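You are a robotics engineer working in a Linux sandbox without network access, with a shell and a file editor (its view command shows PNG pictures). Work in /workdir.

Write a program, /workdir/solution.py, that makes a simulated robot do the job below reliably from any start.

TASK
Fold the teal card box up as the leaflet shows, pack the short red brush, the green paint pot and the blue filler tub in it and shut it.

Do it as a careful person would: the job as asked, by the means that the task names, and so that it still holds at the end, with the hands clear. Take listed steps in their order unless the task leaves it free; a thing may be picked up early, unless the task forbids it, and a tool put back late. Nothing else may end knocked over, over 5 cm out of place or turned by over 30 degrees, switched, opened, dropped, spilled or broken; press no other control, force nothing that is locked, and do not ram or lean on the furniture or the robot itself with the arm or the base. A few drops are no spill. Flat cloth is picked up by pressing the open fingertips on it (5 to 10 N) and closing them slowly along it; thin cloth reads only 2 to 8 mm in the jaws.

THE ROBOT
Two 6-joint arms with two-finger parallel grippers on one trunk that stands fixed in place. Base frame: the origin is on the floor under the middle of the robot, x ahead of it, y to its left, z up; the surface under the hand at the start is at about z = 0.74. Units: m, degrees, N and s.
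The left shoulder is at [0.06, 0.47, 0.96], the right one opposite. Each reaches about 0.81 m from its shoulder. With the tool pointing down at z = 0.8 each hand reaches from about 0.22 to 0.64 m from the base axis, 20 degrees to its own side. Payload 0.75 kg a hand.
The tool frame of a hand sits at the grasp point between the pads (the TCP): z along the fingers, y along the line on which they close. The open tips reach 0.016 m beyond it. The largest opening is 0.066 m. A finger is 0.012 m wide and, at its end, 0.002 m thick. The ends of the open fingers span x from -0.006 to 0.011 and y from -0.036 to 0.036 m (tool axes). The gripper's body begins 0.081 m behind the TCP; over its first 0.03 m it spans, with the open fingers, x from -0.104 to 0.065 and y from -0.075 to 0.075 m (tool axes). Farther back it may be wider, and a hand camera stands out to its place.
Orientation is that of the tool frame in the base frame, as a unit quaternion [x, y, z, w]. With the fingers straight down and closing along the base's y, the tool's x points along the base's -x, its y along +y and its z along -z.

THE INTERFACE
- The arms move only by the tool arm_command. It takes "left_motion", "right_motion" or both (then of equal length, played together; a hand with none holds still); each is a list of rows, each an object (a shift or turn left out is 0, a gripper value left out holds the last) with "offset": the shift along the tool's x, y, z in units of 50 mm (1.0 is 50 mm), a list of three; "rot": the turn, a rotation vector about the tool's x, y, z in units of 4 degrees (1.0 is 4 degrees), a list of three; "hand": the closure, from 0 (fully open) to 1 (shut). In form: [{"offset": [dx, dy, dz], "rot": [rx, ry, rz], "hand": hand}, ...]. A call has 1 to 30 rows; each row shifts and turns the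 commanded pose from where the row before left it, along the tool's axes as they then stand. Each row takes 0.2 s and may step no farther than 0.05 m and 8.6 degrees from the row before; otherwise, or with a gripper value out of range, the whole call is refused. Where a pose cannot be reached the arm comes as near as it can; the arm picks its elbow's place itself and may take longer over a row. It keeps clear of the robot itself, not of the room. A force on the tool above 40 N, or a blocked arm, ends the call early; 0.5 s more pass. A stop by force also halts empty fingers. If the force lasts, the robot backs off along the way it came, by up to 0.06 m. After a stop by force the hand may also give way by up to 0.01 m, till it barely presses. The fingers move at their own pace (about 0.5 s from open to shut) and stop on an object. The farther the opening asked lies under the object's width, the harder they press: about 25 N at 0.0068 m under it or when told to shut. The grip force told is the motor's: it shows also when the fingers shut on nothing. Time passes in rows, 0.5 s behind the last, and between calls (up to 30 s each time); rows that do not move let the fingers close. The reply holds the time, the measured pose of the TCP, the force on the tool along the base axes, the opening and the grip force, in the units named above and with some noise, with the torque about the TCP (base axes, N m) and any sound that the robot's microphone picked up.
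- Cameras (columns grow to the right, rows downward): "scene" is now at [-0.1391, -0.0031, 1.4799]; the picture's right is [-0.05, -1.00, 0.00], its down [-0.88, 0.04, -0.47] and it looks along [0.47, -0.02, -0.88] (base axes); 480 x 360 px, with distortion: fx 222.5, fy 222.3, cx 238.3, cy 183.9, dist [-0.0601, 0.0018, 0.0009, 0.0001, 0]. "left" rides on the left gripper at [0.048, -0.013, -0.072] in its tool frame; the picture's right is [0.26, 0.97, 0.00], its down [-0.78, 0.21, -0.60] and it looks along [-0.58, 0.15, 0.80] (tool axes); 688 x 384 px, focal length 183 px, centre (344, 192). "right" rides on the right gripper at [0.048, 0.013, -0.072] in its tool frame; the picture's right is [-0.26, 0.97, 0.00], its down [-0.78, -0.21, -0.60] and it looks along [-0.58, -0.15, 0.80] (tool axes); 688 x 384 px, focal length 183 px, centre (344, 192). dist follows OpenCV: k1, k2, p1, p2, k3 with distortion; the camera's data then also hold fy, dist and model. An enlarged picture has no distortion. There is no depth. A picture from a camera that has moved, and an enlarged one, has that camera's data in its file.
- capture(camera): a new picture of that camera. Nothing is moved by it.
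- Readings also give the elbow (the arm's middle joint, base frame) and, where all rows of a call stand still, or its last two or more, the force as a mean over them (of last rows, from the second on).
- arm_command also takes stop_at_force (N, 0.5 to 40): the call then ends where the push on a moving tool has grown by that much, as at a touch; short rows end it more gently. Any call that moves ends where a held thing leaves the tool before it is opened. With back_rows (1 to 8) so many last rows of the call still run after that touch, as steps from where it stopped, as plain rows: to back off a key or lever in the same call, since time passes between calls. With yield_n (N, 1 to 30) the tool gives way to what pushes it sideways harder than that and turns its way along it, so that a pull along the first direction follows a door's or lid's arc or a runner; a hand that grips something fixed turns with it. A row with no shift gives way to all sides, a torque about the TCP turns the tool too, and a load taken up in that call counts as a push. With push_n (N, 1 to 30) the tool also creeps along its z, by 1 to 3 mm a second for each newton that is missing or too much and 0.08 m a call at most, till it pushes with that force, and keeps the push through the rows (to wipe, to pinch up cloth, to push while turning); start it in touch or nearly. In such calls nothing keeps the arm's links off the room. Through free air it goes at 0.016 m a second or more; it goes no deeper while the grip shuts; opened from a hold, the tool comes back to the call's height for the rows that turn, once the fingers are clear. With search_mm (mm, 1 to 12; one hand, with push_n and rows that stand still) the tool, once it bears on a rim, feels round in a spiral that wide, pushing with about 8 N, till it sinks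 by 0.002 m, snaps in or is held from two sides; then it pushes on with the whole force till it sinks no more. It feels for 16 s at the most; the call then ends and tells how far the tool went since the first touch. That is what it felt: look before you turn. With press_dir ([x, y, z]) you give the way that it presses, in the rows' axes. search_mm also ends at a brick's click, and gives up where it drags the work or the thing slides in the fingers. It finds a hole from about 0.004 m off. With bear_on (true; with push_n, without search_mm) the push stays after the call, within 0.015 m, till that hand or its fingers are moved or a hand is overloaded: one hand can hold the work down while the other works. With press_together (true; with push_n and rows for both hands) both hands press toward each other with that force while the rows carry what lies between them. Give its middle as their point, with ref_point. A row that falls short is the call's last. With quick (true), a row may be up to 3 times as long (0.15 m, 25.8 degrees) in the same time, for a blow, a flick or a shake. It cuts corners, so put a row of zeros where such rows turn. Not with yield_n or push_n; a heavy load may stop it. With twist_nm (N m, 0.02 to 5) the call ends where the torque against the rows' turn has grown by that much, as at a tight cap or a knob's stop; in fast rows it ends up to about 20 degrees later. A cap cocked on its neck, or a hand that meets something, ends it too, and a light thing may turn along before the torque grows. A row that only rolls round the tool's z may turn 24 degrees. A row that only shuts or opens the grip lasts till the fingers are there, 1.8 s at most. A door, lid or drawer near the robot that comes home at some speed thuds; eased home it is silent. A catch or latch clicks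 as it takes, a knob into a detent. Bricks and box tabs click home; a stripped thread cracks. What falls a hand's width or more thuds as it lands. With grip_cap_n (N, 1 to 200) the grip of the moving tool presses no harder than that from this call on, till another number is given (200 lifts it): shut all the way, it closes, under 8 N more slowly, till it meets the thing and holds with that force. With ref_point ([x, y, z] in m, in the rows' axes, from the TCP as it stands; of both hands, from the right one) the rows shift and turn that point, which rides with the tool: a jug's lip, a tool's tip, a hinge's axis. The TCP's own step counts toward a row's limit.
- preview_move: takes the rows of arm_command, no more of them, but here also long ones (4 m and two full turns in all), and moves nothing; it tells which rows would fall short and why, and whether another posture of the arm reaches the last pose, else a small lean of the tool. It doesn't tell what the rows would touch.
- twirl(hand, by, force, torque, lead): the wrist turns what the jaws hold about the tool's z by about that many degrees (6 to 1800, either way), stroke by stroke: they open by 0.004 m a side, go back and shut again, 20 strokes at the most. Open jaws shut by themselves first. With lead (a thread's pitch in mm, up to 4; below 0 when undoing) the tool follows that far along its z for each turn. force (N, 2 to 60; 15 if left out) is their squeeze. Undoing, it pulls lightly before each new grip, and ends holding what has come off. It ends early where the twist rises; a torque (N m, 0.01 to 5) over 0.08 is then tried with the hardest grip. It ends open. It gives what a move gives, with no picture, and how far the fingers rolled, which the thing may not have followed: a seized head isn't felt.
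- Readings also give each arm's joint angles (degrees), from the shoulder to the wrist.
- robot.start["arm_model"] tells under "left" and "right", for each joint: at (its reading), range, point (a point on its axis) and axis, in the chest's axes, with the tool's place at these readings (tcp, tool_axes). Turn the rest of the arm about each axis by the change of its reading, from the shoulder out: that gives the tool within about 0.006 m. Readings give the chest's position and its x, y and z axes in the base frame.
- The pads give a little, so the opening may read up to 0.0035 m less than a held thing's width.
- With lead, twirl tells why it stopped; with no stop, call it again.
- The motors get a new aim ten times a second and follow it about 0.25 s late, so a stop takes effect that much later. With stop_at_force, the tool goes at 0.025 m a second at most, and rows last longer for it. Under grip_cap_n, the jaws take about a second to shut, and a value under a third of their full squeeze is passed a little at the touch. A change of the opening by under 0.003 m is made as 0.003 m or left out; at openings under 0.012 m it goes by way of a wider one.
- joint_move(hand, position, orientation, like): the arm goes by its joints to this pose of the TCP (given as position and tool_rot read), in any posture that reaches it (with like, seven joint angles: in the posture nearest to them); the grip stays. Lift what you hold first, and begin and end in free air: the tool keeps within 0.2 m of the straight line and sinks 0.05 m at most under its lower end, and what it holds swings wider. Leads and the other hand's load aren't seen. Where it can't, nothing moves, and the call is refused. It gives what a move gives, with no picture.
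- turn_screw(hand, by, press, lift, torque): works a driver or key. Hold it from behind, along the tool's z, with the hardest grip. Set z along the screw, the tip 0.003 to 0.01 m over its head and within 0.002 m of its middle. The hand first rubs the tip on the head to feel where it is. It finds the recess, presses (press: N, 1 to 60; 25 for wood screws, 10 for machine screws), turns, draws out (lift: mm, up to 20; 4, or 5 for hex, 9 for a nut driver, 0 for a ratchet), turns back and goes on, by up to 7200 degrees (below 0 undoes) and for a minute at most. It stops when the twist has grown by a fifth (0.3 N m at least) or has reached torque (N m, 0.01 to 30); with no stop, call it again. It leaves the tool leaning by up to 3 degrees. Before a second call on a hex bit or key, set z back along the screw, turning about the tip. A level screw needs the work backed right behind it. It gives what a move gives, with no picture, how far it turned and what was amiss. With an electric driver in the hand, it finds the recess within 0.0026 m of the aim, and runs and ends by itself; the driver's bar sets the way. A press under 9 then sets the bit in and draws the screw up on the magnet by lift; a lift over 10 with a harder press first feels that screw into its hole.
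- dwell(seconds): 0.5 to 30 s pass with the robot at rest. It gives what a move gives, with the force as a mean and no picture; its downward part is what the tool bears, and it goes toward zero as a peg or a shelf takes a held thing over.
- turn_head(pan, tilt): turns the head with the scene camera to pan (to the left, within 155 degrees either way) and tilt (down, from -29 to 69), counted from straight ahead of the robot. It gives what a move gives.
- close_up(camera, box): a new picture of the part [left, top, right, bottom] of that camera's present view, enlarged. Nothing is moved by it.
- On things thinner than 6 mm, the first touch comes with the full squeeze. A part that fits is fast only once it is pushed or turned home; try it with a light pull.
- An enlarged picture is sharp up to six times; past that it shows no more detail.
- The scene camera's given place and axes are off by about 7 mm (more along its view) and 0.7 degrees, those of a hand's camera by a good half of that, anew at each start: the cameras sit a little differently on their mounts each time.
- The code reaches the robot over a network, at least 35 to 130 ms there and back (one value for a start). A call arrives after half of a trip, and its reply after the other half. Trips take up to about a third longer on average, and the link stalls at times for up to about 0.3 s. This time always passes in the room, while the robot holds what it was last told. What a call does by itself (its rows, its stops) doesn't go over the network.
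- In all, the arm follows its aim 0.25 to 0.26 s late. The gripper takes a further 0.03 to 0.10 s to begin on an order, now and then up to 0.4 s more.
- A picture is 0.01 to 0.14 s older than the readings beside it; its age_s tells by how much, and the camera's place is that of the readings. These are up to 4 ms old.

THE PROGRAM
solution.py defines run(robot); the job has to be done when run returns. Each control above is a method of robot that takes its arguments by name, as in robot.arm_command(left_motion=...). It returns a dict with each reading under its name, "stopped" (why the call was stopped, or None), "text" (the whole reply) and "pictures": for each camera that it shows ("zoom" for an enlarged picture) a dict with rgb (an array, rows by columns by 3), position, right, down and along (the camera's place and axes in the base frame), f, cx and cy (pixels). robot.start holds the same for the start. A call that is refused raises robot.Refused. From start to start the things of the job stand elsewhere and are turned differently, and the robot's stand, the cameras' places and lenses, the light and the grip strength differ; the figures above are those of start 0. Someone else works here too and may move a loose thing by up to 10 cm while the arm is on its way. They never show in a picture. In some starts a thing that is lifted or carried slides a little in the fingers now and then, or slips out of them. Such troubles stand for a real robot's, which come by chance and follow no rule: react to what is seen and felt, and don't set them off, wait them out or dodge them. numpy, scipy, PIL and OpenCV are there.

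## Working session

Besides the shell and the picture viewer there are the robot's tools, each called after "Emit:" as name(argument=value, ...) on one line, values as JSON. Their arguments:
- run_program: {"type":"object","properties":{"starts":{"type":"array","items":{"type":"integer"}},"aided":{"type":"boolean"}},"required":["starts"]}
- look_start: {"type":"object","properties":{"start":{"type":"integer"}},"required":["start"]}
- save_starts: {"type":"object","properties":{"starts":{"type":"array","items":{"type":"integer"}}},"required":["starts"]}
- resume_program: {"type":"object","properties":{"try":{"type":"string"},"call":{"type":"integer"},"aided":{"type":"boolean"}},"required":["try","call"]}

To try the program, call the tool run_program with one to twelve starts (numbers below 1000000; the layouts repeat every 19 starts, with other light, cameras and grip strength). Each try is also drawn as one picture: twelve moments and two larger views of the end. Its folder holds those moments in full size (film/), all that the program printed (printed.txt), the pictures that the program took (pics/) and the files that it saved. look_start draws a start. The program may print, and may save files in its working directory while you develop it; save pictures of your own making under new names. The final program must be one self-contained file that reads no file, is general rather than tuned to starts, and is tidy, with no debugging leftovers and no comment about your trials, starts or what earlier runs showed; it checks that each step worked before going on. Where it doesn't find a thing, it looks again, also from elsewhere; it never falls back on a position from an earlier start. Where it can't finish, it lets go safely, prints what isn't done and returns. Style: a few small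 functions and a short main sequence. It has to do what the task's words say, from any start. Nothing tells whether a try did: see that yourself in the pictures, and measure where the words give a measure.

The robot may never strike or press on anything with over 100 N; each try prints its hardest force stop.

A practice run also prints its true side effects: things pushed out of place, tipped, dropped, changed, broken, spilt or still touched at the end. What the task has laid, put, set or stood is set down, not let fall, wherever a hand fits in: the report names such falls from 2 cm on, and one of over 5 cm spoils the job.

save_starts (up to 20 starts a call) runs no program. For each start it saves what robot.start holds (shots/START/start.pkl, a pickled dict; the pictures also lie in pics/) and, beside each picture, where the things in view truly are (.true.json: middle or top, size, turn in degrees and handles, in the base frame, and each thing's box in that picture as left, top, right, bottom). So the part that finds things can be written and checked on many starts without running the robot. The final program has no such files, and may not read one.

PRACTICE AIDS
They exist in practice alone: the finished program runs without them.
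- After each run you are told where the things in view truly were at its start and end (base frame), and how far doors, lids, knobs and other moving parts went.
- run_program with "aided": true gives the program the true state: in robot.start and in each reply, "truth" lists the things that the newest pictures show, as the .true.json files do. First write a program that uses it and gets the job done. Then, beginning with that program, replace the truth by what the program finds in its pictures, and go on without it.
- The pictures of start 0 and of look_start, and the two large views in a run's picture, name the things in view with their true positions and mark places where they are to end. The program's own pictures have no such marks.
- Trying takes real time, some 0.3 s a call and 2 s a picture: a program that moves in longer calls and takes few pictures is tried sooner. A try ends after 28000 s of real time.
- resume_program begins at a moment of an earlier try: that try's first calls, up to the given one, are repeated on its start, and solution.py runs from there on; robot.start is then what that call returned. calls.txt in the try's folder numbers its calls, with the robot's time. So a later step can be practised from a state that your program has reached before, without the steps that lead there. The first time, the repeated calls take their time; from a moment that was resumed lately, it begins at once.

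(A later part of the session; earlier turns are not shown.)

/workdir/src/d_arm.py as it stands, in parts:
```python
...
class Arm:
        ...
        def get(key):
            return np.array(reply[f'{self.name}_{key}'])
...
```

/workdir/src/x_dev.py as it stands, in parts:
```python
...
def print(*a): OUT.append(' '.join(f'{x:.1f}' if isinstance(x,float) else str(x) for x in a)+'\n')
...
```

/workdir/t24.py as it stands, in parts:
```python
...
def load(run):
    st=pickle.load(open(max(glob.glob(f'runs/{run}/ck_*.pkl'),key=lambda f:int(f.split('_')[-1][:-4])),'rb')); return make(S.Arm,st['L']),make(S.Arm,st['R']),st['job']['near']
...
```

View /workdir/runs/069_start200/film.png

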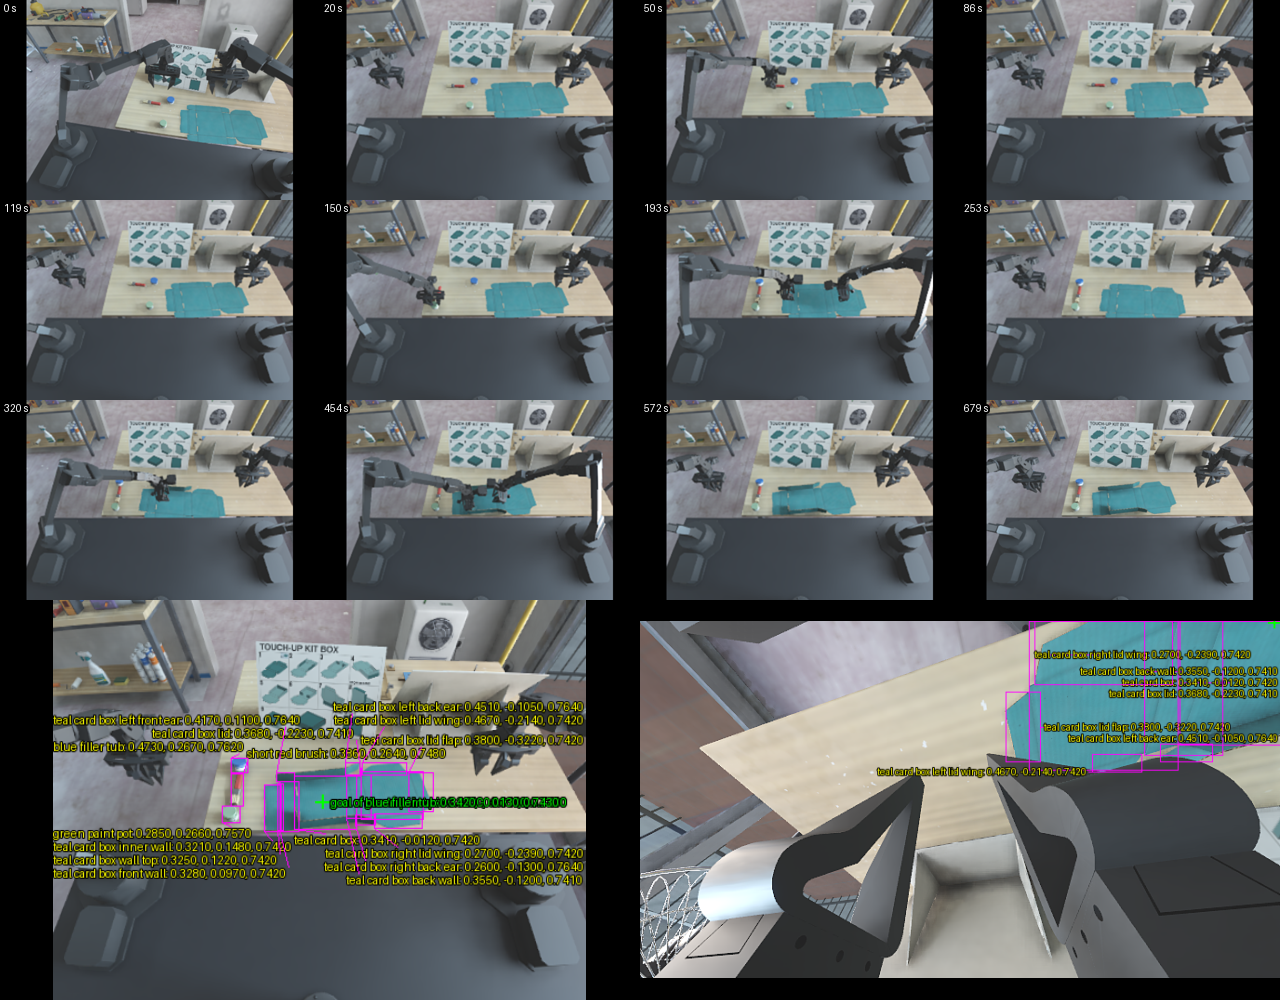

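View /workdir/runs/069_start206/film.png

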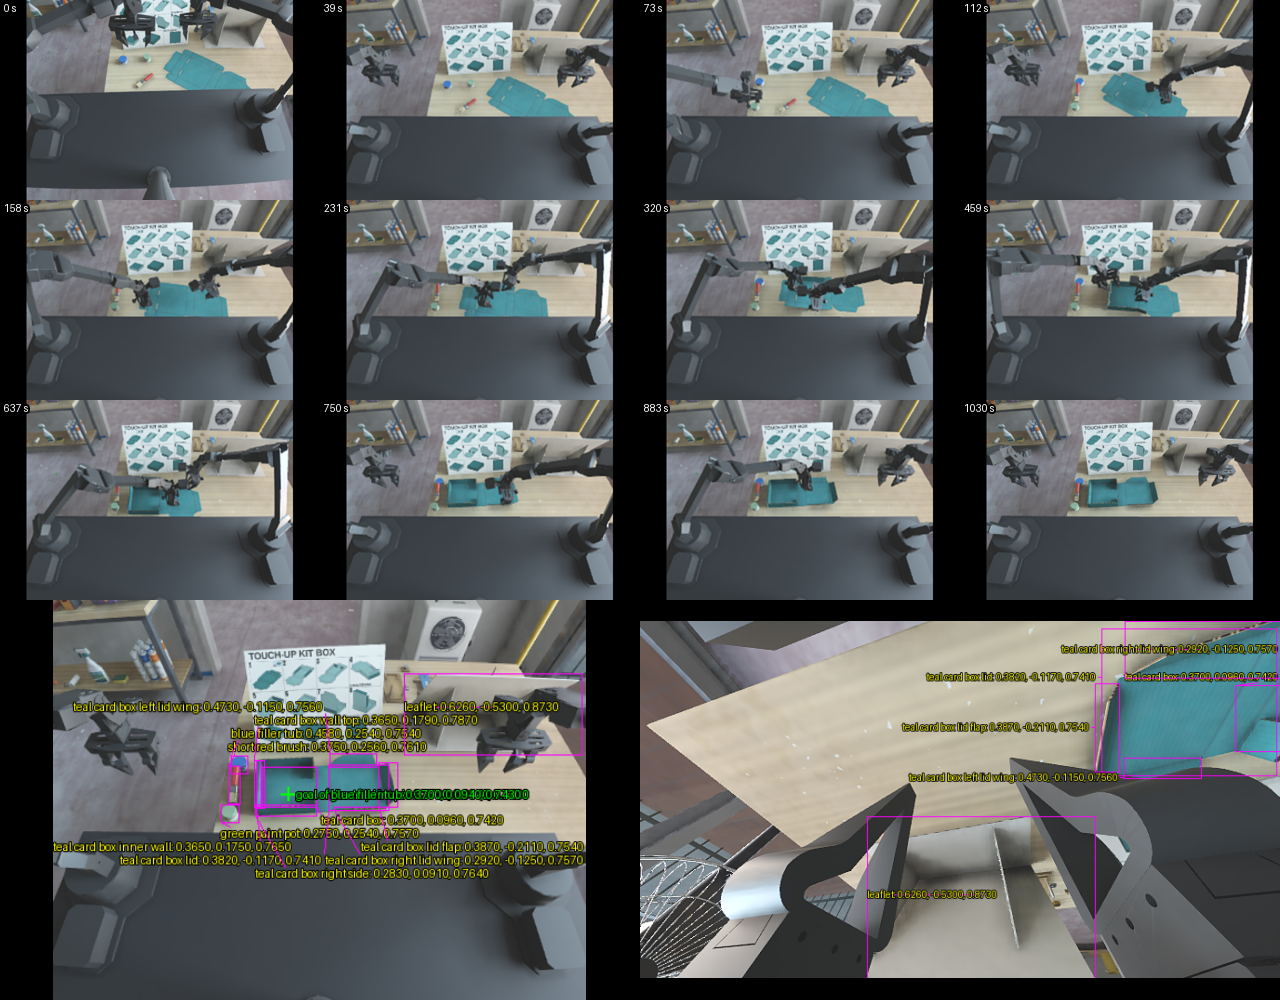

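```bash
cd /workdir && ./mk 99 && ls runs/069_start206/pics | grep png | tail -42 | tr '\n' ' '; cat v | head -30
```

```text
398_zoom.png 400_zoom.png 410_zoom.png 414_zoom.png 425_zoom.png 428_right.png 430_zoom.png 431_zoom.png 433_zoom.png 444_zoom.png 445_zoom.png 446_zoom.png 449_zoom.png 461_zoom.png 462_zoom.png 463_zoom.png 465_zoom.png 476_zoom.png 477_zoom.png 478_zoom.png 480_zoom.png 492_zoom.png 493_zoom.png 494_zoom.png 497_zoom.png 507_zoom.png 508_zoom.png 509_zoom.png 511_zoom.png 524_zoom.png 525_zoom.png 526_zoom.png 528_zoom.png 538_zoom.png 539_zoom.png 540_zoom.png 542_zoom.png 555_zoom.png 556_zoom.png 557_zoom.png 559_zoom.png 569_zoom.png #!/usr/bin/env python3
# v run cols scale callnumbers/tags...
import sys,glob,os,pickle,cv2,numpy as np
def pictures(run):
    st,log=pickle.load(open(run+'/log.pkl','rb'))
    fs=sorted([f for f in glob.glob(run+'/pics/*.png') if not os.path.basename(f).startswith('000')],key=lambda f:int(os.path.basename(f).split('_')[0]))
    ls=[l for l in log if l[1] in('capture','close_up')]
    return list(zip(ls,fs[len(fs)-len(ls):]))
def find(r): return sorted(glob.glob('runs/*'))[-1] if r=='last' else sorted(glob.glob(f'runs/{r}*'))[-1]
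if __name__=='__main__':
    run=find(sys.argv[1]); cols,scale=int(sys.argv[2]),float(sys.argv[3]); sel=sys.argv[4:]; T=[]
    for (n,f,k,d),fn in pictures(run):
        cam='z' if f=='close_up' else k['camera'][0]
        if any(s in(str(n),d['tag'],d['tag']+':'+cam,cam,'all') for s in sel):
            i=cv2.imread(fn); i=cv2.resize(i,None,fx=scale,fy=scale,interpolation=cv2.INTER_AREA)
            for c,w in((0,3),((0,255,255),1)): cv2.putText(i,f"{n} {d['tag']}",(4,16),0,.5,c,w)
            T.append(i)
    h,w=max(i.shape[0] for i in T),max(i.shape[1] for i in T); T=[np.pad(i,((0,h-i.shape[0]),(0,w-i.shape[1]),(0,0))) for i in T]
    while len(T)%cols: T.append(T[0]*0)
    cv2.imwrite('pics/m.png',np.vstack([np.hstack(T[i:i+cols]) for i in range(0,len(T),cols)])); print(run,len(T))
```

Emit:
run_program(starts=[200,206,207], aided=true)

```text
start 200: the program ran to its end; ended at 559 s after 301 calls; force stops 3, the hardest at 40 N; side effects: none; picture: runs/070_start200/film.png
truly, at the start (base frame, m): teal card box middle [0.355, -0.221, 0.741], turned -177.0 degrees; short red brush middle [0.45, 0.161, 0.748], turned 87.0 degrees; teal card box inside top [0.355, -0.222, 0.743], turned -177.0 degrees; green paint pot middle [0.294, 0.062, 0.757], turned 168.0 degrees; blue filler tub middle [0.485, 0.038, 0.754], turned -136.0 degrees; teal card box inner wall middle [0.346, -0.06, 0.741], turned to 0.0 degrees (shut 90.0, open 0.0); teal card box wall top middle [0.347, -0.086, 0.741], turned to -0.0 degrees (shut 90.0, open 0.0); teal card box front wall middle [0.349, -0.111, 0.741], turned to -0.0 degrees (shut 90.0, open 0.0); teal card box right side middle [0.246, -0.226, 0.741], turned to 0.0 degrees (shut 90.0, open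 0.0); teal card box right front ear middle [0.24, -0.115, 0.741], turned to -0.0 degrees (shut 90.0, open 0.0); teal card box left front ear middle [0.457, -0.103, 0.741], turned to -0.0 degrees (shut 90.0, open 0.0); teal card box left side middle [0.464, -0.215, 0.741], turned to 0.0 degrees (shut 90.0, open 0.0); teal card box back wall middle [0.36, -0.33, 0.741], turned to -0.0 degrees (shut 90.0, open 0.0); teal card box right back ear middle [0.252, -0.335, 0.741], turned to 0.0 degrees (shut 90.0, open 0.0); teal card box left back ear middle [0.469, -0.323, 0.741], turned to 0.0 degrees (shut 90.0, open 0.0); teal card box lid middle [0.366, -0.433, 0.741], turned to 0.0 degrees (shut 90.0, open 0.0)
truly, at the end (base frame, m): teal card box middle [0.344, -0.015, 0.741], turned -175.0 degrees; short red brush middle [0.39, 0.268, 0.748], turned 178.0 degrees; teal card box inside top [0.345, -0.017, 0.743], turned -175.0 degrees; green paint pot middle [0.287, 0.267, 0.757], turned 168.0 degrees; blue filler tub middle [0.474, 0.267, 0.762], turned -134.0 degrees; teal card box lid flap middle [0.371, -0.327, 0.742], turned to 0.5 degrees (shut 90.0, open 0.0); teal card box right lid wing middle [0.264, -0.239, 0.742], turned to 0.5 degrees (shut 90.0, open 0.0); teal card box lid middle [0.363, -0.227, 0.742], turned to -0.0 degrees (shut 90.0, open 0.0); teal card box left lid wing middle [0.462, -0.222, 0.742], turned to 0.3 degrees (shut 90.0, open 0.0); teal card box inner wall middle [0.331, 0.145, 0.742], turned to -0.0 degrees (shut 90.0, open 0.0); teal card box right back ear middle [0.257, -0.13, 0.764], turned to -22.5 degrees (shut 90.0, open 0.0); teal card box wall top middle [0.333, 0.12, 0.742], turned to 0.4 degrees (shut 90.0, open 0.0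); teal card box back wall middle [0.354, -0.124, 0.742], turned to 0.0 degrees (shut 90.0, open 0.0); teal card box left front ear middle [0.425, 0.104, 0.764], turned to -9.8 degrees (shut 90.0, open 0.0); teal card box front wall middle [0.335, 0.094, 0.742], turned to 0.3 degrees (shut 90.0, open 0.0); teal card box left back ear middle [0.451, -0.112, 0.764], turned to -27.3 degrees (shut 90.0, open 0.0)
truly, parts that move: teal card box inner wall turns from 90 (shut) to 0 (open) degrees: 0 at the start, 0 to 0 on the way, -0 at the end; teal card box wall top turns from 90 (shut) to 0 (open) degrees: -0 at the start, -0 to 0.9 on the way, 0.4 at the end; teal card box front wall turns from 90 (shut) to 0 (open) degrees: -0 at the start, -0.1 to 0.6 on the way, 0.3 at the end; teal card box right side turns from 90 (shut) to 0 (open) degrees: 0 at the start, 0 to 151 on the way, 89.1 at the end; teal card box right front ear turns from 90 (shut) to 0 (open) degrees: -0 at the start, -45.9 to 145.3 on the way, 85.4 at the end; teal card box left front ear turns from 90 (shut) to 0 (open) degrees: -0 at the start, -59.1 to 0.2 on the way, -9.8 at the end; teal card box left side turns from 90 (shut) to 0 (open) degrees: 0 at the start, 0 to 154.9 on the way, 93 at the end; teal card box back wall turns from 90 (shut) to 0 (open) degrees: -0 at the start, -0.7 to 0.4 on the way, 0 at the end

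start 206: the program ran to its end; ended at 902 s after 451 calls; force stops 0; side effects: none; picture: runs/070_start206/film.png
truly, at the start (base frame, m): teal card box middle [0.342, -0.238, 0.741], turned 147.0 degrees; short red brush middle [0.292, 0.065, 0.748], turned 132.0 degrees; teal card box inside top [0.341, -0.239, 0.743], turned 147.0 degrees; green paint pot middle [0.444, 0.054, 0.757], turned 99.0 degrees; blue filler tub middle [0.436, 0.201, 0.754], turned -65.0 degrees; teal card box front wall middle [0.401, -0.146, 0.741], turned to -0.0 degrees (shut 90.0, open 0.0); teal card box wall top middle [0.415, -0.125, 0.741], turned to -0.0 degrees (shut 90.0, open 0.0); teal card box inner wall middle [0.429, -0.103, 0.741], turned to 0.0 degrees (shut 90.0, open 0.0); teal card box right front ear middle [0.311, -0.085, 0.741], turned to -0.0 degrees (shut 90.0, open 0.0); teal card box left front ear middle [0.494, -0.204, 0.741], turned to -0.0 degrees (shut 90.0, open 0.0); teal card box right side middle [0.25, -0.179, 0.741], turned to 0.0 degrees (shut 90.0, open 0.0); teal card box left side middle [0.433, -0.297, 0.741], turned to 0.0 degrees (shut 90.0, open 0.0); teal card box back wall middle [0.282, -0.33, 0.741], turned to -0.0 degrees (shut 90.0, open 0.0); teal card box left back ear middle [0.374, -0.388, 0.741], turned to 0.0 degrees (shut 90.0, open 0.0); leaflet middle [0.644, 0.006, 0.873], turned -85.0 degrees; teal card box lid middle [0.225, -0.417, 0.741], turned to -0.0 degrees (shut 90.0, open 0.0)
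truly, at the end (base frame, m): teal card box middle [0.374, 0.098, 0.742], turned -177.0 degrees; short red brush middle [0.363, 0.261, 0.748], turned -176.0 degrees; teal card box inside top [0.374, 0.096, 0.743], turned -177.0 degrees; green paint pot middle [0.273, 0.258, 0.757], turned 100.0 degrees; blue filler tub middle [0.46, 0.261, 0.754], turned -63.0 degrees; teal card box lid flap middle [0.388, -0.21, 0.754], turned to 44.0 degrees (shut 90.0, open 0.0); teal card box wall top middle [0.37, 0.181, 0.787], turned to 82.3 degrees (shut 90.0, open 0.0); teal card box right front ear middle [0.312, 0.179, 0.765], turned to 89.6 degrees (shut 90.0, open 0.0); teal card box front wall middle [0.37, 0.185, 0.764], turned to 89.4 degrees (shut 90.0, open 0.0); teal card box inner wall middle [0.37, 0.177, 0.765], turned to 96.7 degrees (shut 90.0, open 0.0); teal card box left front ear middle [0.429, 0.184, 0.765], turned to 89.6 degrees (shut 90.0, open 0.0); teal card box right lid wing middle [0.293, -0.122, 0.757], turned to 60.9 degrees (shut 90.0, open 0.0); teal card box lid middle [0.383, -0.115, 0.741], turned to 0.1 degrees (shut 90.0, open 0.0); leaflet middle [0.626, -0.53, 0.873], turned 90.0 degrees; teal card box right side middle [0.287, 0.094, 0.764], turned to 88.8 degrees (shut 90.0, open 0.0); teal card box left lid wing middle [0.474, -0.114, 0.756], turned to 58.9 degrees (shut 90.0, open 0.0)
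truly, parts that move: teal card box front wall turns from 90 (shut) to 0 (open) degrees: -0 at the start, -0.1 to 90.5 on the way, 89.4 at the end; teal card box wall top turns from 90 (shut) to 0 (open) degrees: -0 at the start, -0 to 98.5 on the way, 82.3 at the end; teal card box inner wall turns from 90 (shut) to 0 (open) degrees: 0 at the start, 0 to 106.2 on the way, 96.7 at the end; teal card box right front ear turns from 90 (shut) to 0 (open) degrees: -0 at the start, -39.1 to 149.8 on the way, 89.6 at the end; teal card box left front ear turns from 90 (shut) to 0 (open) degrees: -0 at the start, -32 to 147.1 on the way, 89.6 at the end; teal card box right side turns from 90 (shut) to 0 (open) degrees: 0 at the start, 0 to 149.2 on the way, 88.8 at the end; teal card box left side turns from 90 (shut) to 0 (open) degrees: 0 at the start, 0 to 147.6 on the way, 88.8 at the end; teal card box back wall turns from 90 (shut) to 0 (open) degrees: -0 at the start, -0.2 to 0.7 on the way, -0.1 at the end

start 207: the program ran to its end; ended at 970 s after 478 calls; force stops 0; side effects: none; picture: runs/070_start207/film.png
truly, at the start (base frame, m): teal card box middle [0.345, -0.006, 0.741], turned 164.0 degrees; short red brush middle [0.398, 0.197, 0.749], turned -150.0 degrees; teal card box inside top [0.345, -0.008, 0.743], turned 164.0 degrees; green paint pot middle [0.378, 0.315, 0.757], turned 104.0 degrees; blue filler tub middle [0.299, 0.372, 0.754], turned -104.0 degrees; teal card box right side middle [0.24, 0.023, 0.741], turned to 0.0 degrees (shut 90.0, open 0.0); teal card box right back ear middle [0.211, -0.081, 0.741], turned to 0.0 degrees (shut 90.0, open 0.0); teal card box back wall middle [0.316, -0.111,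 0.741], turned to -0.0 degrees (shut 90.0, open 0.0); teal card box front wall middle [0.375, 0.099, 0.741], turned to -0.0 degrees (shut 90.0, open 0.0); teal card box right front ear middle [0.27, 0.131, 0.741], turned to 0.0 degrees (shut 90.0, open 0.0); teal card box left side middle [0.451, -0.036, 0.741], turned to 0.0 degrees (shut 90.0, open 0.0); teal card box wall top middle [0.382, 0.124, 0.741], turned to -0.0 degrees (shut 90.0, open 0.0); teal card box left back ear middle [0.421, -0.14, 0.741], turned to 0.0 degrees (shut 90.0, open 0.0); teal card box right lid wing middle [0.192, -0.188, 0.741], turned to 0.0 degrees (shut 90.0, open 0.0); teal card box lid middle [0.288, -0.212, 0.741], turned to -0.0 degrees (shut 90.0, open 0.0); teal card box inner wall middle [0.389, 0.149, 0.741], turned to -0.0 degrees (shut 90.0, open 0.0)
truly, at the end (base frame, m): teal card box middle [0.338, 0.0, 0.741], turned 171.0 degrees; green paint pot middle [0.303, 0.018, 0.76], turned 94.0 degrees; leaflet middle [0.577, -0.309, 0.873], turned 88.0 degrees; leaflet middle [0.592, 0.241, 0.873], turned -86.0 degrees; teal card box wall top middle [0.352, 0.082, 0.787], turned to 80.7 degrees (shut 90.0, open 0.0); teal card box back wall middle [0.324, -0.085, 0.764], turned to 90.5 degrees (shut 90.0, open 0.0); teal card box front wall middle [0.352, 0.086, 0.764], turned to 89.4 degrees (shut 90.0, open 0.0); teal card box inner wall middle [0.351, 0.079, 0.765], turned to 98.3 degrees (shut 90.0, open 0.0); teal card box lid flap middle [0.351, 0.075, 0.764], turned to 89.6 degrees (shut 90.0, open 0.0); teal card box right back ear middle [0.264, -0.072, 0.764], turned to 90.6 degrees (shut 90.0, open 0.0); teal card box lid middle [0.338, -0.005, 0.785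], turned to 90.8 degrees (shut 90.0, open 0.0); teal card box right side middle [0.253, 0.014, 0.764], turned to 89.2 degrees (shut 90.0, open 0.0); teal card box right lid wing middle [0.256, 0.011, 0.767], turned to 87.5 degrees (shut 90.0, open 0.0)
truly, parts that move: teal card box right side turns from 90 (shut) to 0 (open) degrees: 0 at the start, 0 to 149 on the way, 89.2 at the end; teal card box right back ear turns from 90 (shut) to 0 (open) degrees: 0 at the start, -38.2 to 149.5 on the way, 90.6 at the end; teal card box back wall turns from 90 (shut) to 0 (open) degrees: -0 at the start, -0.4 to 90.6 on the way, 90.5 at the end; teal card box front wall turns from 90 (shut) to 0 (open) degrees: -0 at the start, -0.1 to 90.5 on the way, 89.4 at the end; teal card box right front ear turns from 90 (shut) to 0 (open) degrees: 0 at the start, -38.2 to 151.1 on the way, 89.6 at the end; teal card box left side turns from 90 (shut) to 0 (open) degrees: 0 at the start, 0 to 151.2 on the way, 89.5 at the end; teal card box wall top turns from 90 (shut) to 0 (open) degrees: -0 at the start, -0 to 98.5 on the way, 80.7 at the end; teal card box left back ear turns from 90 (shut) to 0 (open) degrees: 0 at the start, -46.3 to 150.4 on the way, 90.1 at the end
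```

```bash
cd /workdir && grep -v '^TEXT' runs/070_start200/out.txt | cut -c1-200 | sed 's/(the readings are.*//' 
```

```text
correction [  5.6  -6.7 -14.1  -0.4  -0.6   0.1] edges 252.0 344.0
== 1 locating the hands t 6.0
right mount [-6.7 -1.4  7.8] [-1.7 -3.9  2.1  2.8 -2.4 59.2 44.3 -7.1]
DROPPED view [np.float64(11.541453873794952)]
right view 138 [-7.5 30.8 -0.1 -5.1 -1.6  1.5] [-7.5 30.8 -0.1 -5.1 -1.6  1.5]
right mount [-2.9  3.  -0.1] [-0.4 -1.1  0.5  0.5 -0.6 -0.2  0.5  0.5]
right view 282 [ 0.9 -3.2 -2.9 -2.2  0.   6.1] [ 0.3 -0.1  0.  -0.   0.1  0. ]
right view 198 [ 0.7 -0.9  0.6 -0.1  0.4 -0. ] [ 0.1 -0.1  0.2 -0.   0.1  0. ]
right error [ 0.1 -0.   0.2 -2.6  1.9 -3.7  9.3  0.7  0.3 -0.   0.1  0. ]
left mount [  6.7   1.2 -13. ] [ 0.5 -1.5 -0.1  0.   0.3  0.  -1.   1.9]
left view 235 [-2.3  7.7 11.4  2.3  1.   1.3] [ 0.  -0.   0.1  0.   0.   0. ]
left mount [  6.8   1.2 -13.1] [ 0.5 -1.2 -0.2  0.3  0.2 -0.1 -0.7  1.2]
DROPPED view [np.float64(2.2630791157232415), np.float64(8.283698747913549)]
left view 313 [ 6.7  6.5 -1.3 -0.1 -0.3  0.1] [ 6.7  6.5 -1.3 -0.1 -0.3  0.1]
left mount [  6.8   1.2 -13. ] [ 0.6 -1.2 -0.3  0.5  0.4 -0.4 -0.9  1.2]
left view 123 [ 3.5 -3.5  2.3 -0.  -0.3  0.1] [ 0.9 -1.6  0.6 -0.1 -0.  -0.1]
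left error [ 0.6 -0.6 -0.2 -1.1  3.1  2.5  5.4 -0.6 10.2  0.1  0.1  0. ]
recentred [-7.4 -0.1] edges 244.6 343.9 [2.8 4.6 0. ]
== 2 laying the blank ready t 38.7
  == 2 putting the red brush aside t 38.7
hand sees red brush None yaw -93.5 nod 13.1
hand sees red brush None yaw -93.3 nod 13.1
STOPPED 41 stopped in row 1 (left hand): the force on the tool passed its limit at 40 N 
[44] . down box [ 354.6 -220.6   -0.4] [-0.  -0.   3.1]  | gap 31.7 err [-0.6 -0.3  6.2] F [ 6. -6. -7.]
putting the red brush aside: a move fell short: stopped in row 1 (left hand): the force on the tool passed its limit at 40 N 
hand sees red brush None yaw -94.2 nod 13.9
hand sees red brush None yaw -94.2 nod 13.9
STOPPED 57 stopped in row 1 (left hand): the force on the tool passed its limit at 40 N 
[60] . down box [ 354.6 -220.6   -0.4] [-0.  -0.   3.1]  | gap 24.5 err [ 1.4 -1.4  6.5] F [ 1. -2. -1.]
putting the red brush aside: a move fell short: stopped in row 1 (left hand): the force on the tool passed its limit at 40 N 
hand sees red brush None yaw -95.6 nod 14.8
hand sees red brush None yaw -95.0 nod 14.8
[73] . grip box [ 354.6 -220.6   -0.4] [-0.  -0.   3.1]  | gap 22.7 err [ 1.4 -2.4 13.4] F [  7.  -6. -17.]
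[77] . down box [ 354.6 -220.7   -0.4] [-0.  -0.   3.1]  | gap 22.7 err [-0.2 -0.2  4.8] F [  8.  -6. -19.]
STOPPED 78 stopped in row 1 (left hand): the force on the tool passed its limit at 40 N 
putting the red brush aside: a move fell short: stopped in row 1 (left hand): the force on the tool passed its limit at 40 N 
  == 2 putting the green pot aside t 118.5
hand sees green pot [0.6 0.7 0. ] yaw 0.0 nod 0.0
[87] . grip box [ 354.5 -220.6   -0.4] [0.  0.  3.1]  | gap 40.3 err [0.1 1.2 5.6] F [ 3. -6. -9.]
[92] . down box [ 354.6 -220.7   -0.4] [-0.  -0.   3.1]  | gap 40.3 err [1.  1.2 5.6] F [  7.  -7. -26.]
  == 2 putting the blue tub aside t 136.7
hand sees blue tub [ 7.6 -0.   0. ] yaw 0.0 nod 20.0
[99] . grip box [ 354.6 -220.7   -0.4] [0.  0.  3.1]  | gap 42.8 err [ 3.6 -2.9  9.5] F [-1.  1. -3.]
[102] . down box [ 354.7 -220.7   -0.4] [0. 0. 3.]  | gap 42.8 err [4.4 0.2 8.1] F [-0. -1. -5.]
pin height -0.3
[110] . pinned box [ 354.6 -220.7    0.2] [0.1 0.2 3. ]  | gap 50.0 err [-1.3 -2.4  0.8] F [  1.   1. -14.]
[112] . hauled box [335.9 -73.6   0.4] [0.1 0.  3. ]  | gap 49.7 err [ 1.2 -1.4  0.9] F [  4.   3. -21.]
pin height 13.3
[116] . pinned box [335.8 -73.6  -0. ] [-0.  -0.   3.1]  | gap 49.3 err [-1.8 -1.8  1.5] F [-0.  1. -8.]
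[118] . hauled box [335.1 -66.   -0. ] [-0.  -0.  -3.4]  | gap 50.0 err [-1.9 -1.6  1.9] F [  4.  -4. -17.]
right view 283 [-3.   1.5  0.1  0.2  0.   0.1] [-0.5  0.7 -0.1  0.  -0.1  0. ]
right view 145 [ 0.2  1.4 -0.1  0.  -0.  -0.1] [ 0.1  1.  -0.2 -0.  -0.1 -0.1]
right view 230 [-1.6  0.5 -0.   0.  -0.   0. ] [-1.   0.3  0.1  0.1 -0.   0. ]
right view 295 [0.  0.3 1.  0.  0.3 0.1] [ 0.   0.1  0.4 -0.   0.2  0. ]
right error [ 1.2 -0.3  0.1 -2.6  1.8 -2.6  4.3 -4.9 -2.3 -0.2  0.3  0. ]
left mount [  7.    1.2 -13.5] [ 0.8 -1.3 -0.5  1.1  0.3 -1.  -0.8  1.5]
DROPPED view [np.float64(1.2091493958319928), np.float64(3.997426818659144), np.float64(7.29223831661009)]
left view 290 [ 3.5  9.3 -3.3  0.1 -0.3 -0.1] [ 3.5  9.3 -3.3  0.1 -0.3 -0.1]
left mount [  6.9   1.2 -13.5] [ 0.9 -1.2 -0.5  0.6  0.3 -0.5 -0.8  1.2]
left view 142 [ 0.4 -1.6 -0.6  0.3 -0.   0.1] [ 0.3 -0.7 -0.5  0.3  0.   0.1]
left mount [  6.9   1.1 -13.4] [ 0.5 -1.  -0.2  0.3  0.2 -0.2 -0.5  0.9]
left view 191 [ 4.  -3.1  1.3  0.1 -0.4 -0.1] [ 1.9 -1.9 -0.1  0.1 -0.2 -0.1]
left mount [  7.    1.2 -13.6] [ 0.7 -1.4 -0.3  0.8  0.5 -0.7 -1.2  1.9]
left view 207 [ 4.3  2.8 -0.2  0.4 -0.   0.3] [3.1 1.8 0.5 0.1 0.1 0.1]
left mount [  7.    1.2 -13.4] [ 0.6 -1.1 -0.4  1.2  0.4 -0.7 -0.8  0.7]
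left view 200 [-7.4  6.1 -5.   0.2 -0.2 -0.3] [-4.5  3.3 -3.   0.1 -0.4 -0.1]
left error [ 1.2 -0.8  0.2 -1.4  2.6  3.2  3.3  2.1  9.7  0.3  0.4  0. ]
recentred [-3.8  1.4] edges 240.9 345.3 [6.6 3.2 0. ]
== 3 folding the far side up t 234.2
pin height 13.6
[164] . pinned box [335.6 -65.2   0.2] [ 0.1 -0.  -3.5]  | gap 57.2 err [-2.1  0.5  1.3] F [-4.  8. -8.]
[167] . pried box [334.4 -63.2   0.1] [ 0.1  0.  -3.9] fS=6 | gap 63.7 err [-2.2 -0.1  0.5] F [-13.  -1.   2.]
[168] . up 16 [41.2 10.4] box [334.1 -63.2   0.1] [ 0.1  0.  -4.1] fS=16 | gap 63.7 err [-2.4 -0.8 -2.5] F [-16.  -4.   8.]
[169] . more 29 [38.1 17.5] box [333.8 -63.3   0. ] [ 0.1  0.1 -4.3] fS=26 | gap 63.7 err [-2.7 -1.2 -1.8] F [-12.   0.  -1.]
[169] . held 27 [38.1 17.5] box [333.8 -63.3   0. ] [ 0.1  0.1 -4.3] fS=26 | gap 63.7 err [-2.7 -1.2 -1.8] F [-12.   0.  -1.]
[171] . off box [333.4 -63.3   0.2] [ 0.   0.  -4.5] fS=8 | gap 61.9 err [-0.4 -0.2  0.6] F [0. 0. 0.]
[173] . under box [332.9 -63.1   0.2] [ 0.   0.  -4.7] fS=8 | gap 60.5 err [0.5 0.1 0.5] F [-11.  -2.   0.]
[175] . top 135/143 box [331.5 -63.2   0. ] [ 0.1  0.1 -5.3] fS=137 | gap 23.8 err [-1.2  0.2  2.2] F [-4. -1. -2.]
[176] . top 136 box [331.5 -63.2   0. ] [ 0.1  0.2 -5.3] fS=138 | gap 23.8 err [4.4 1.5 5.7] F [-6. -2. -2.]
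[177] . top 140 box [331.5 -63.2  -0. ] [ 0.2  0.  -5.3] fS=143 | gap 23.0 err [5.5 1.4 7.6] F [ -2.   3. -10.]
[178] . top 142 box [331.5 -63.2   0.1] [ 0.1  0.1 -5.3] fS=146 | gap 23.0 err [5.6 1.4 8.2] F [ -1.   3. -13.]
[186] measured fS=93(91) fF=-31(-28) fB=-30(-28) at [324.5 -65.6] -5.1
== 4 folding the near side up t 299.4
pin height 13.9
[193] . pinned box [331.9 -64.1   0.1] [ 0.   0.1 -5.3]  | gap 49.7 err [-1.6  0.4  1.4] F [-3.  4.  0.]
[195] . hauled box [400.  -69.6   0. ] [ 0.1  0.1 -7.4]  | gap 50.8 err [0.9 1.6 1.3] F [  4.  -5. -13.]
pin height 14.8
[202] . pinned box [400.6 -69.9   0. ] [ 0.1  0.1 -7.2]  | gap 57.2 err [-2.2  0.3  1.3] F [ -3.   4. -12.]
[205] . pried box [400.  -67.6  -0.1] [ 0.  -0.1 -6.8] nS=5 | gap 63.4 err [ 0.1 -1.7  0.6] F [13.  2. -5.]
[206] . up 13 [42.2  8.1] box [401.8 -67.8   0.1] [-0.   0.  -5.7] nS=12 | gap 63.4 err [ 1.3 -4.3 -4.9] F [11.  0.  6.]
[207] . more 31 [39.3 14.9] box [402.8 -67.6  -0. ] [ 0.1  0.  -5. ] nS=22 | gap 63.4 err [ 0.7 -5.2 -6.1] F [11.  2.  4.]
[208] . more 32 [38.3 16.6] box [403.  -67.5  -0. ] [ 0.1  0.  -4.9] nS=24 | gap 63.4 err [ 1.2 -5.3 -5.2] F [11.  3.  2.]
[208] . held 25 [38.3 16.6] box [403.  -67.5  -0. ] [ 0.1  0.  -4.9] nS=24 | gap 63.4 err [ 1.2 -5.3 -5.2] F [11.  3.  2.]
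[210] . off box [403.1 -67.3   0. ] [ 0.1  0.1 -4.8] nS=8 | gap 61.6 err [-0.1 -0.2 -1.3] F [0. 1. 0.]
[212] . under box [403.1 -67.2   0. ] [ 0.1  0.1 -4.8] nS=8 | gap 60.5 err [-1.4 -1.4 -0.1] F [11.  4. -8.]
[214] . top 132/143 box [410.7 -65.5  -0. ] [ 0.  -0.  -3.2] nS=134 | gap 23.8 err [3.8 1.7 2.4] F [ 0. -5. -2.]
[215] . top 141 box [410.7 -65.6  -0.1] [ 0.  -0.  -3.2] nS=142 | gap 24.1 err [-4.4  1.6  4. ] F [  8.   6. -17.]
[216] . top 144 box [410.7 -65.5  -0.1] [-0.  -0.1 -3.2] nS=146 | gap 24.1 err [-4.2  1.5  3.7] F [  9.   7. -16.]
[224] measured nS=88(90) nF=-21(-23) nB=-21(-23) at [404.5 -67.9] -3.0
== 5 folding the front ears in t 379.9
[230] . gripped box [409.3 -65.4   0.1] [ 0.  -0.  -2.9] nS=89 | gap 1.8 err [-2.3  0.7  0.2] F [0. 0. 1.]
pin height -0.2
[238] . pinned box [364.1 -25.1   0.1] [-0.   0.  -5.3]  | gap 40.0 err [-0.9 -1.1  0.9] F [  3.   5. -19.]
[241] . top box [359.9 -22.9   0.1] [ 0.  0. -3.] fS=90 fF=-6 | gap 25.6 err [28.7 26.   7.2] F [  3. -13. -18.]
[245] look err [-0.3  1.1 -0. ] moved [-18.9   9.1   9.4]
[247] . top box [345.4 -16.3   0.1] [0.  0.  4.1] nS=89 nF=145 | gap 23.8 err [-5.1 -0.8 18.4] F [ 16. -35. -44.]
[255] measured fF=-12(-11) nF=83(86) at [342.  -18.1] 3.8
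[260] . gripped box [347.  -16.4   0.1] [0.1 0.  3.8] nS=89 | gap 1.8 err [-2.   0.1  0.1] F [-2. -3.  7.]
pin height -0.3
[268] . pinned box [361.6 -24.3   0. ] [ 0.1  0.  -5. ]  | gap 40.0 err [-1.8  0.6  0.9] F [  1.   1. -14.]
[271] . top box [357.1 -23.    0.1] [ 0.   0.  -2.7] fS=91 fF=-10 | gap 24.8 err [28.7 22.5  6.7] F [-5. -4. -4.]
[277] look err [0.3 1.4 0. ] moved [-17.2   7.5  10.1]
[277] measured fF=-11(-10) nF=83(86) at [337.5 -19.6] 5.1
[282] . gripped box [342.8 -17.8   0. ] [0.  0.  5.2] nS=89 | gap 1.8 err [-1.7 -0.5 -0.8] F [-2. -3.  6.]
pin height -0.4
[290] . pinned box [363.  -23.1   0. ] [ 0.  -0.  -5.2]  | gap 39.6 err [-0.9 -0.   0.9] F [  2.   4. -13.]
[293] . top box [358.3 -21.5   0.1] [ 0.   0.  -2.8] fS=91 fF=-10 | gap 24.8 err [28.3 24.6  7.2] F [ -2.  -8. -12.]
[301] look err [ 0.2  1.3 -0. ] moved [-17.9   8.8  10.1]
[301] measured fF=-13(-10) nF=83(85) at [338.  -17.2] 5.0
Traceback (most recent call last):
  File "solution.py", line 1628, in run
    try: work(d); print('ALL DONE',d.state())
         ~~~~^^^
  File "solution.py", line 1509, in work
    job.fold_ears('front')
    ~~~~~~~~~~~~~^^^^^^^^^
  File "solution.py", line 1444, in fold_ears
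    self.ensure(f'folding the {end} ears in', act, done)
    ~~~~~~~~~~~^^^^^^^^^^^^^^^^^^^^^^^^^^^^^^^^^^^^^^^^^
  File "solution.py", line 1595, in ensure
    try: Job.ensure(s,what,act,done,min(tries,TRIES+2*(tries>5)))
         ~~~~~~~~~~^^^^^^^^^^^^^^^^^^^^^^^^^^^^^^^^^^^^^^^^^^^^^^
  File "solution.py", line 772, in ensure
    raise Trouble(what)
<run_path>.Trouble: folding the front ears in

end t 558.8 calls 301
```

```bash
cd /workdir && sed -n '/== 11/,/Traceback/p' runs/070_start206/out.txt | grep -v '^TEXT' | cut -c1-200 | head -48
```

```text
== 11 folding the flap up t 749.2
pin height 1.3
[382] . pinned box [372.  101.4  -0.2] [-0.   0.1  2.7]  | gap 58.3 err [-4.  -1.8  1. ] F [ -0.   2. -14.]
[385] . pried box [372.3 101.5   0.1] [0.1 0.1 2.7] FL=6 | gap 64.3 err [-0.6 -4.1 -0.5] F [  0.  15. -19.]
[386] . up 19 [38.3 11.4] box [372.3 101.5   0.1] [0.  0.1 2.7] FL=23 | gap 64.2 err [-0.7 -2.7  1.6] F [  2.  16. -18.]
[387] . more 24 [ 8.7 21.9] box [372.4 101.5   0.1] [0.1 0.1 2.8] FL=83 | gap 62.4 err [-4.4 24.9 10.7] F [-1.  5. -5.]
[387] . held 72 [ 8.7 21.9] box [372.4 101.5   0.1] [0.1 0.1 2.8] FL=83 | gap 62.4 err [-4.4 24.9 10.7] F [-1.  5. -5.]
folding the flap up: the fingertip has slipped off the edge
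[391] measured FL=26(41) at [381.  101.7] 2.7
pin height 1.1
[397] . pinned box [372.7 101.   -0.2] [-0.   0.1  2.7]  | gap 58.0 err [-3.8 -1.6  1. ] F [-1.  4. -9.]
[400] . pried box [372.8 100.8   0.2] [0.1 0.1 2.7] FL=74 | gap 62.4 err [-13.9  27.8   2. ] F [ 1.  5. -4.]
[401] . up 59 [ 7.9 10.4] box [372.8 100.7   0.1] [-0.1  0.1  2.7] FL=80 | gap 62.7 err [-13.2  26.9   1.6] F [0. 4. 0.]
[401] . held 59 [ 7.9 10.4] box [372.8 100.7   0.1] [-0.1  0.1  2.7] FL=80 | gap 62.7 err [-13.2  26.9   1.6] F [0. 4. 0.]
folding the flap up: the fingertip has slipped off the edge
[407] measured FL=24(43) at [381.3 100.9] 2.8
pin height 1.4
[413] . pinned box [373.   99.9  -0.3] [-0.1  0.   2.7]  | gap 58.3 err [-1.  -0.1  1. ] F [ -3.   5. -10.]
[416] . pried box [373.8  99.1   0.2] [0.  0.1 2.5] FL=77 | gap 62.8 err [-14.7  28.1   1.6] F [ 1.  7. -8.]
[417] . up 54 [7.6 8.1] box [373.7  99.1   0.1] [0.  0.1 2.6] FL=77 | gap 63.0 err [-15.   27.2  -0.6] F [-0.  6. -1.]
[417] . held 54 [7.6 8.1] box [373.7  99.1   0.1] [0.  0.1 2.6] FL=77 | gap 63.0 err [-15.   27.2  -0.6] F [-0.  6. -1.]
folding the flap up: the fingertip has slipped off the edge
[421] measured FL=27(43) at [382.3  99.7] 2.5
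pin height 1.5
[427] . pinned box [374.   98.5  -0.2] [-0.   0.1  2.4]  | gap 58.3 err [-1.7 -1.4  1. ] F [ -1.   2. -14.]
[430] . pried box [374.2  98.3   0. ] [0.1 0.1 2.4] FL=72 | gap 62.2 err [-12.7  27.    2.2] F [ 0.  3. -2.]
[431] . up 60 [ 8.1 11.1] box [373.9  98.2   0.1] [0.  0.1 2.5] FL=80 | gap 62.5 err [-12.   26.5   2.3] F [0. 3. 0.]
[431] . held 60 [ 8.1 11.1] box [373.9  98.2   0.1] [0.  0.1 2.5] FL=80 | gap 62.5 err [-12.   26.5   2.3] F [0. 3. 0.]
folding the flap up: the fingertip has slipped off the edge
[437] measured FL=26(44) at [382.3  99.4] 2.5
pin height 1.5
[443] . pinned box [374.1  98.2  -0.3] [-0.1  0.   2.4]  | gap 58.3 err [-0.7 -1.3  0.9] F [ -3.   5. -12.]
[446] . pried box [374.2  98.   -0.1] [0.  0.1 2.4] FL=74 | gap 62.4 err [-14.4  27.3   2.3] F [ 0.  4. -3.]
[447] . up 59 [ 8.4 11.1] box [374.2  98.    0.1] [-0.   0.1  2.4] FL=80 | gap 62.5 err [-13.1  26.2   2.2] F [1. 5. 1.]
[447] . held 59 [ 8.4 11.1] box [374.2  98.    0.1] [-0.   0.1  2.4] FL=80 | gap 62.5 err [-13.1  26.2   2.2] F [1. 5. 1.]
folding the flap up: the fingertip has slipped off the edge
[451] measured FL=28(44) at [382.4  98.8] 2.5
Traceback (most recent call last):
```

```bash
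cd /workdir && python3 - <<'E'
import pickle,numpy as np,glob,re
np.set_printoptions(precision=1,suppress=True,linewidth=200)
for run in '070_start207','068_start150':
    st,log=pickle.load(open(f'runs/{run}/log.pkl','rb')); last=None
    for n,f,k,d in log:
        for t in d.get('truth',[]):
            if t['name']=='leaflet' and t['centre'][1]<-0.15:
                c=(tuple(t['centre']),t['yaw'])
                if c!=last: print(run,n,d['tag'],f,c,d.get('right_position'),d.get('right_tool_rot')); last=c
F=[]
for f in glob.glob('runs/0[67]*/out.txt'):
    for l in open(f):
        m=re.match(r'(left|right) mount \[([^\]]*)\] \[([^\]]*)\]',l)
        if m:
            x=np.array(m.group(2).split(),float); r=np.array(m.group(3).split(),float); F.append((abs(r).max(),np.linalg.norm(x),f.split('/')[1],m.group(1),x))
print(len(F)); good=[a for a in F if a[0]<7]
print('resid',np.percentile([a[0] for a in good],[50,90,99,100]),'norm',np.percentile([a[1] for a in good],[50,90,99,100]),'bad',len(F)-len(good))
for a in sorted(good,key=lambda a:-a[1])[:16]: print(a)
print(sorted(round(a[0]) for a in F if a[0]>=4))
E
```

```text
070_start207 1  arm_command ((0.576, -0.33, 0.873), 90.0) [0.3038, -0.4196, 0.9454] [-0.001, 1.0, -0.003, 0.001]
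070_start207 128 4 arm_command ((0.579, -0.331, 0.873), 90.0) [0.3014, -0.4269, 0.9415] [-0.005, 1.0, -0.025, -0.01]
070_start207 151 4 arm_command ((0.581, -0.331, 0.873), 89.0) [0.3024, -0.4235, 0.944] [-0.004, 1.0, -0.023, -0.005]
070_start207 342 11 arm_command ((0.579, -0.321, 0.873), 89.0) [0.4064, -0.2089, 0.7606] [-0.023, 0.98, 0.062, -0.188]
070_start207 343 11 arm_command ((0.577, -0.316, 0.873), 89.0) [0.4052, -0.2086, 0.7608] [-0.046, 0.979, 0.06, -0.189]
070_start207 344 11 arm_command ((0.577, -0.313, 0.873), 89.0) [0.4052, -0.2063, 0.7711] [-0.047, 0.979, 0.057, -0.189]
070_start207 345 11 arm_command ((0.577, -0.312, 0.873), 88.0) [0.4052, -0.2051, 0.7737] [-0.048, 0.979, 0.058, -0.188]
070_start207 346 11 arm_command ((0.577, -0.309, 0.873), 88.0) [0.4047, -0.2186, 0.7765] [-0.067, 0.98, 0.045, -0.182]
068_start150 1  arm_command ((0.576, -0.33, 0.873), 90.0) [0.2988, -0.4195, 0.9458] [-0.002, 1.0, 0.0, 0.0]
068_start150 127 4 arm_command ((0.582, -0.331, 0.873), 89.0) [0.3095, -0.4198, 0.9425] [-0.018, 0.999, -0.03, -0.013]
068_start150 150 4 arm_command ((0.583, -0.331, 0.873), 89.0) [0.3109, -0.4169, 0.9445] [-0.018, 0.999, -0.028, -0.008]
068_start150 342 11 arm_command ((0.578, -0.312, 0.873), 88.0) [0.4025, -0.2009, 0.7603] [-0.028, 0.98, 0.054, -0.189]
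068_start150 343 11 arm_command ((0.577, -0.306, 0.873), 88.0) [0.4013, -0.2005, 0.7608] [-0.051, 0.979, 0.052, -0.191]
068_start150 344 11 arm_command ((0.577, -0.304, 0.873), 88.0) [0.4012, -0.1984, 0.7697] [-0.052, 0.979, 0.05, -0.191]
068_start150 345 11 arm_command ((0.577, -0.301, 0.873), 87.0) [0.4014, -0.1956, 0.7761] [-0.053, 0.979, 0.051, -0.19]
068_start150 346 11 arm_command ((0.576, -0.3, 0.873), 87.0) [0.4025, -0.2095, 0.7792] [-0.068, 0.98, 0.037, -0.181]
317
resid [1.8 3.  5.5 5.5] norm [ 5.3 10.1 15.2 15.3] bad 177
(np.float64(1.9), np.float64(15.342750731208532), '070_start200', 'left', array([  7. ,   1.2, -13.6]))
(np.float64(1.5), np.float64(15.254179755070412), '070_start200', 'left', array([  7. ,   1.2, -13.5]))
(np.float64(1.2), np.float64(15.208550226763892), '070_start200', 'left', array([  6.9,   1.2, -13.5]))
(np.float64(1.2), np.float64(15.165750888103101), '070_start200', 'left', array([  7. ,   1.2, -13.4]))
(np.float64(1.0), np.float64(15.11224668935761), '070_start200', 'left', array([  6.9,   1.1, -13.4]))
(np.float64(1.2), np.float64(14.808443537387715), '070_start200', 'left', array([  6.8,   1.2, -13.1]))
(np.float64(1.2), np.float64(14.720054347725759), '070_start200', 'left', array([  6.8,   1.2, -13. ]))
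(np.float64(1.9), np.float64(14.674126890551273), '070_start200', 'left', array([  6.7,   1.2, -13. ]))
(np.float64(2.8), np.float64(10.91146186356347), '068_start147', 'right', array([-6.1,  2.1,  8.8]))
(np.float64(2.4), np.float64(10.668176976409795), '065_start142', 'right', array([  1.4,  -2.4, -10.3]))
(np.float64(2.4), np.float64(10.668176976409795), '066_start142', 'right', array([  1.4,  -2.4, -10.3]))
(np.float64(1.4), np.float64(10.639548862616309), '061_start81', 'left', array([ 8.4, -4.2, -5. ]))
(np.float64(1.4), np.float64(10.639548862616309), '065_start81', 'left', array([ 8.4, -4.2, -5. ]))
(np.float64(1.7), np.float64(10.63296760081587), '062_start81', 'left', array([ 8.4, -4.3, -4.9]))
(np.float64(2.6), np.float64(10.084641788382967), '068_start153', 'right', array([-7.6,  3.7,  5.5]))
(np.float64(1.1), np.float64(10.084641788382967), '066_start153', 'right', array([-7.6,  3.7,  5.5]))
[4, 5, 5, 6, 6, 19, 35, 40, 41, 43, 44, 44, 45, 46, 50, 52, 59, 59, 63, 63, 64, 76, 78, 80, 80, 83, 87, 89, 96, 96, 97, 98, 98, 103, 104, 108, 111, 112, 115, 116, 116, 119, 120, 120, 121, 122, 125, 125, 126, 126, 126, 128, 130, 132, 136, 138, 139, 139, 140, 141, 142, 142, 143, 143, 149, 155, 156, 158, 158, 158, 159, 161, 163, 163, 166, 167, 169, 170, 172, 172, 172, 177, 178, 179, 181, 183, 183, 183, 183, 184, 185, 185, 186, 188, 191, 192, 192, 192, 192, 195, 195, 195, 195, 196, 196, 197, 198, 198, 198, 199, 200, 200, 200, 205, 207, 209, 210, 212, 212, 212, 212, 213, 213, 213, 214, 215, 215, 215, 215, 215, 216, 216, 216, 216, 216, 217, 217, 217, 217, 217, 217, 218, 218, 218, 218, 218, 218, 219, 219, 220, 220, 220, 222, 222, 223, 224, 224, 225, 225, 226, 227, 229, 232, 232, 233, 237, 237, 237, 237, 238, 240, 240, 240, 240, 240, 240, 241, 241, 243, 254, 258, 272]
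```

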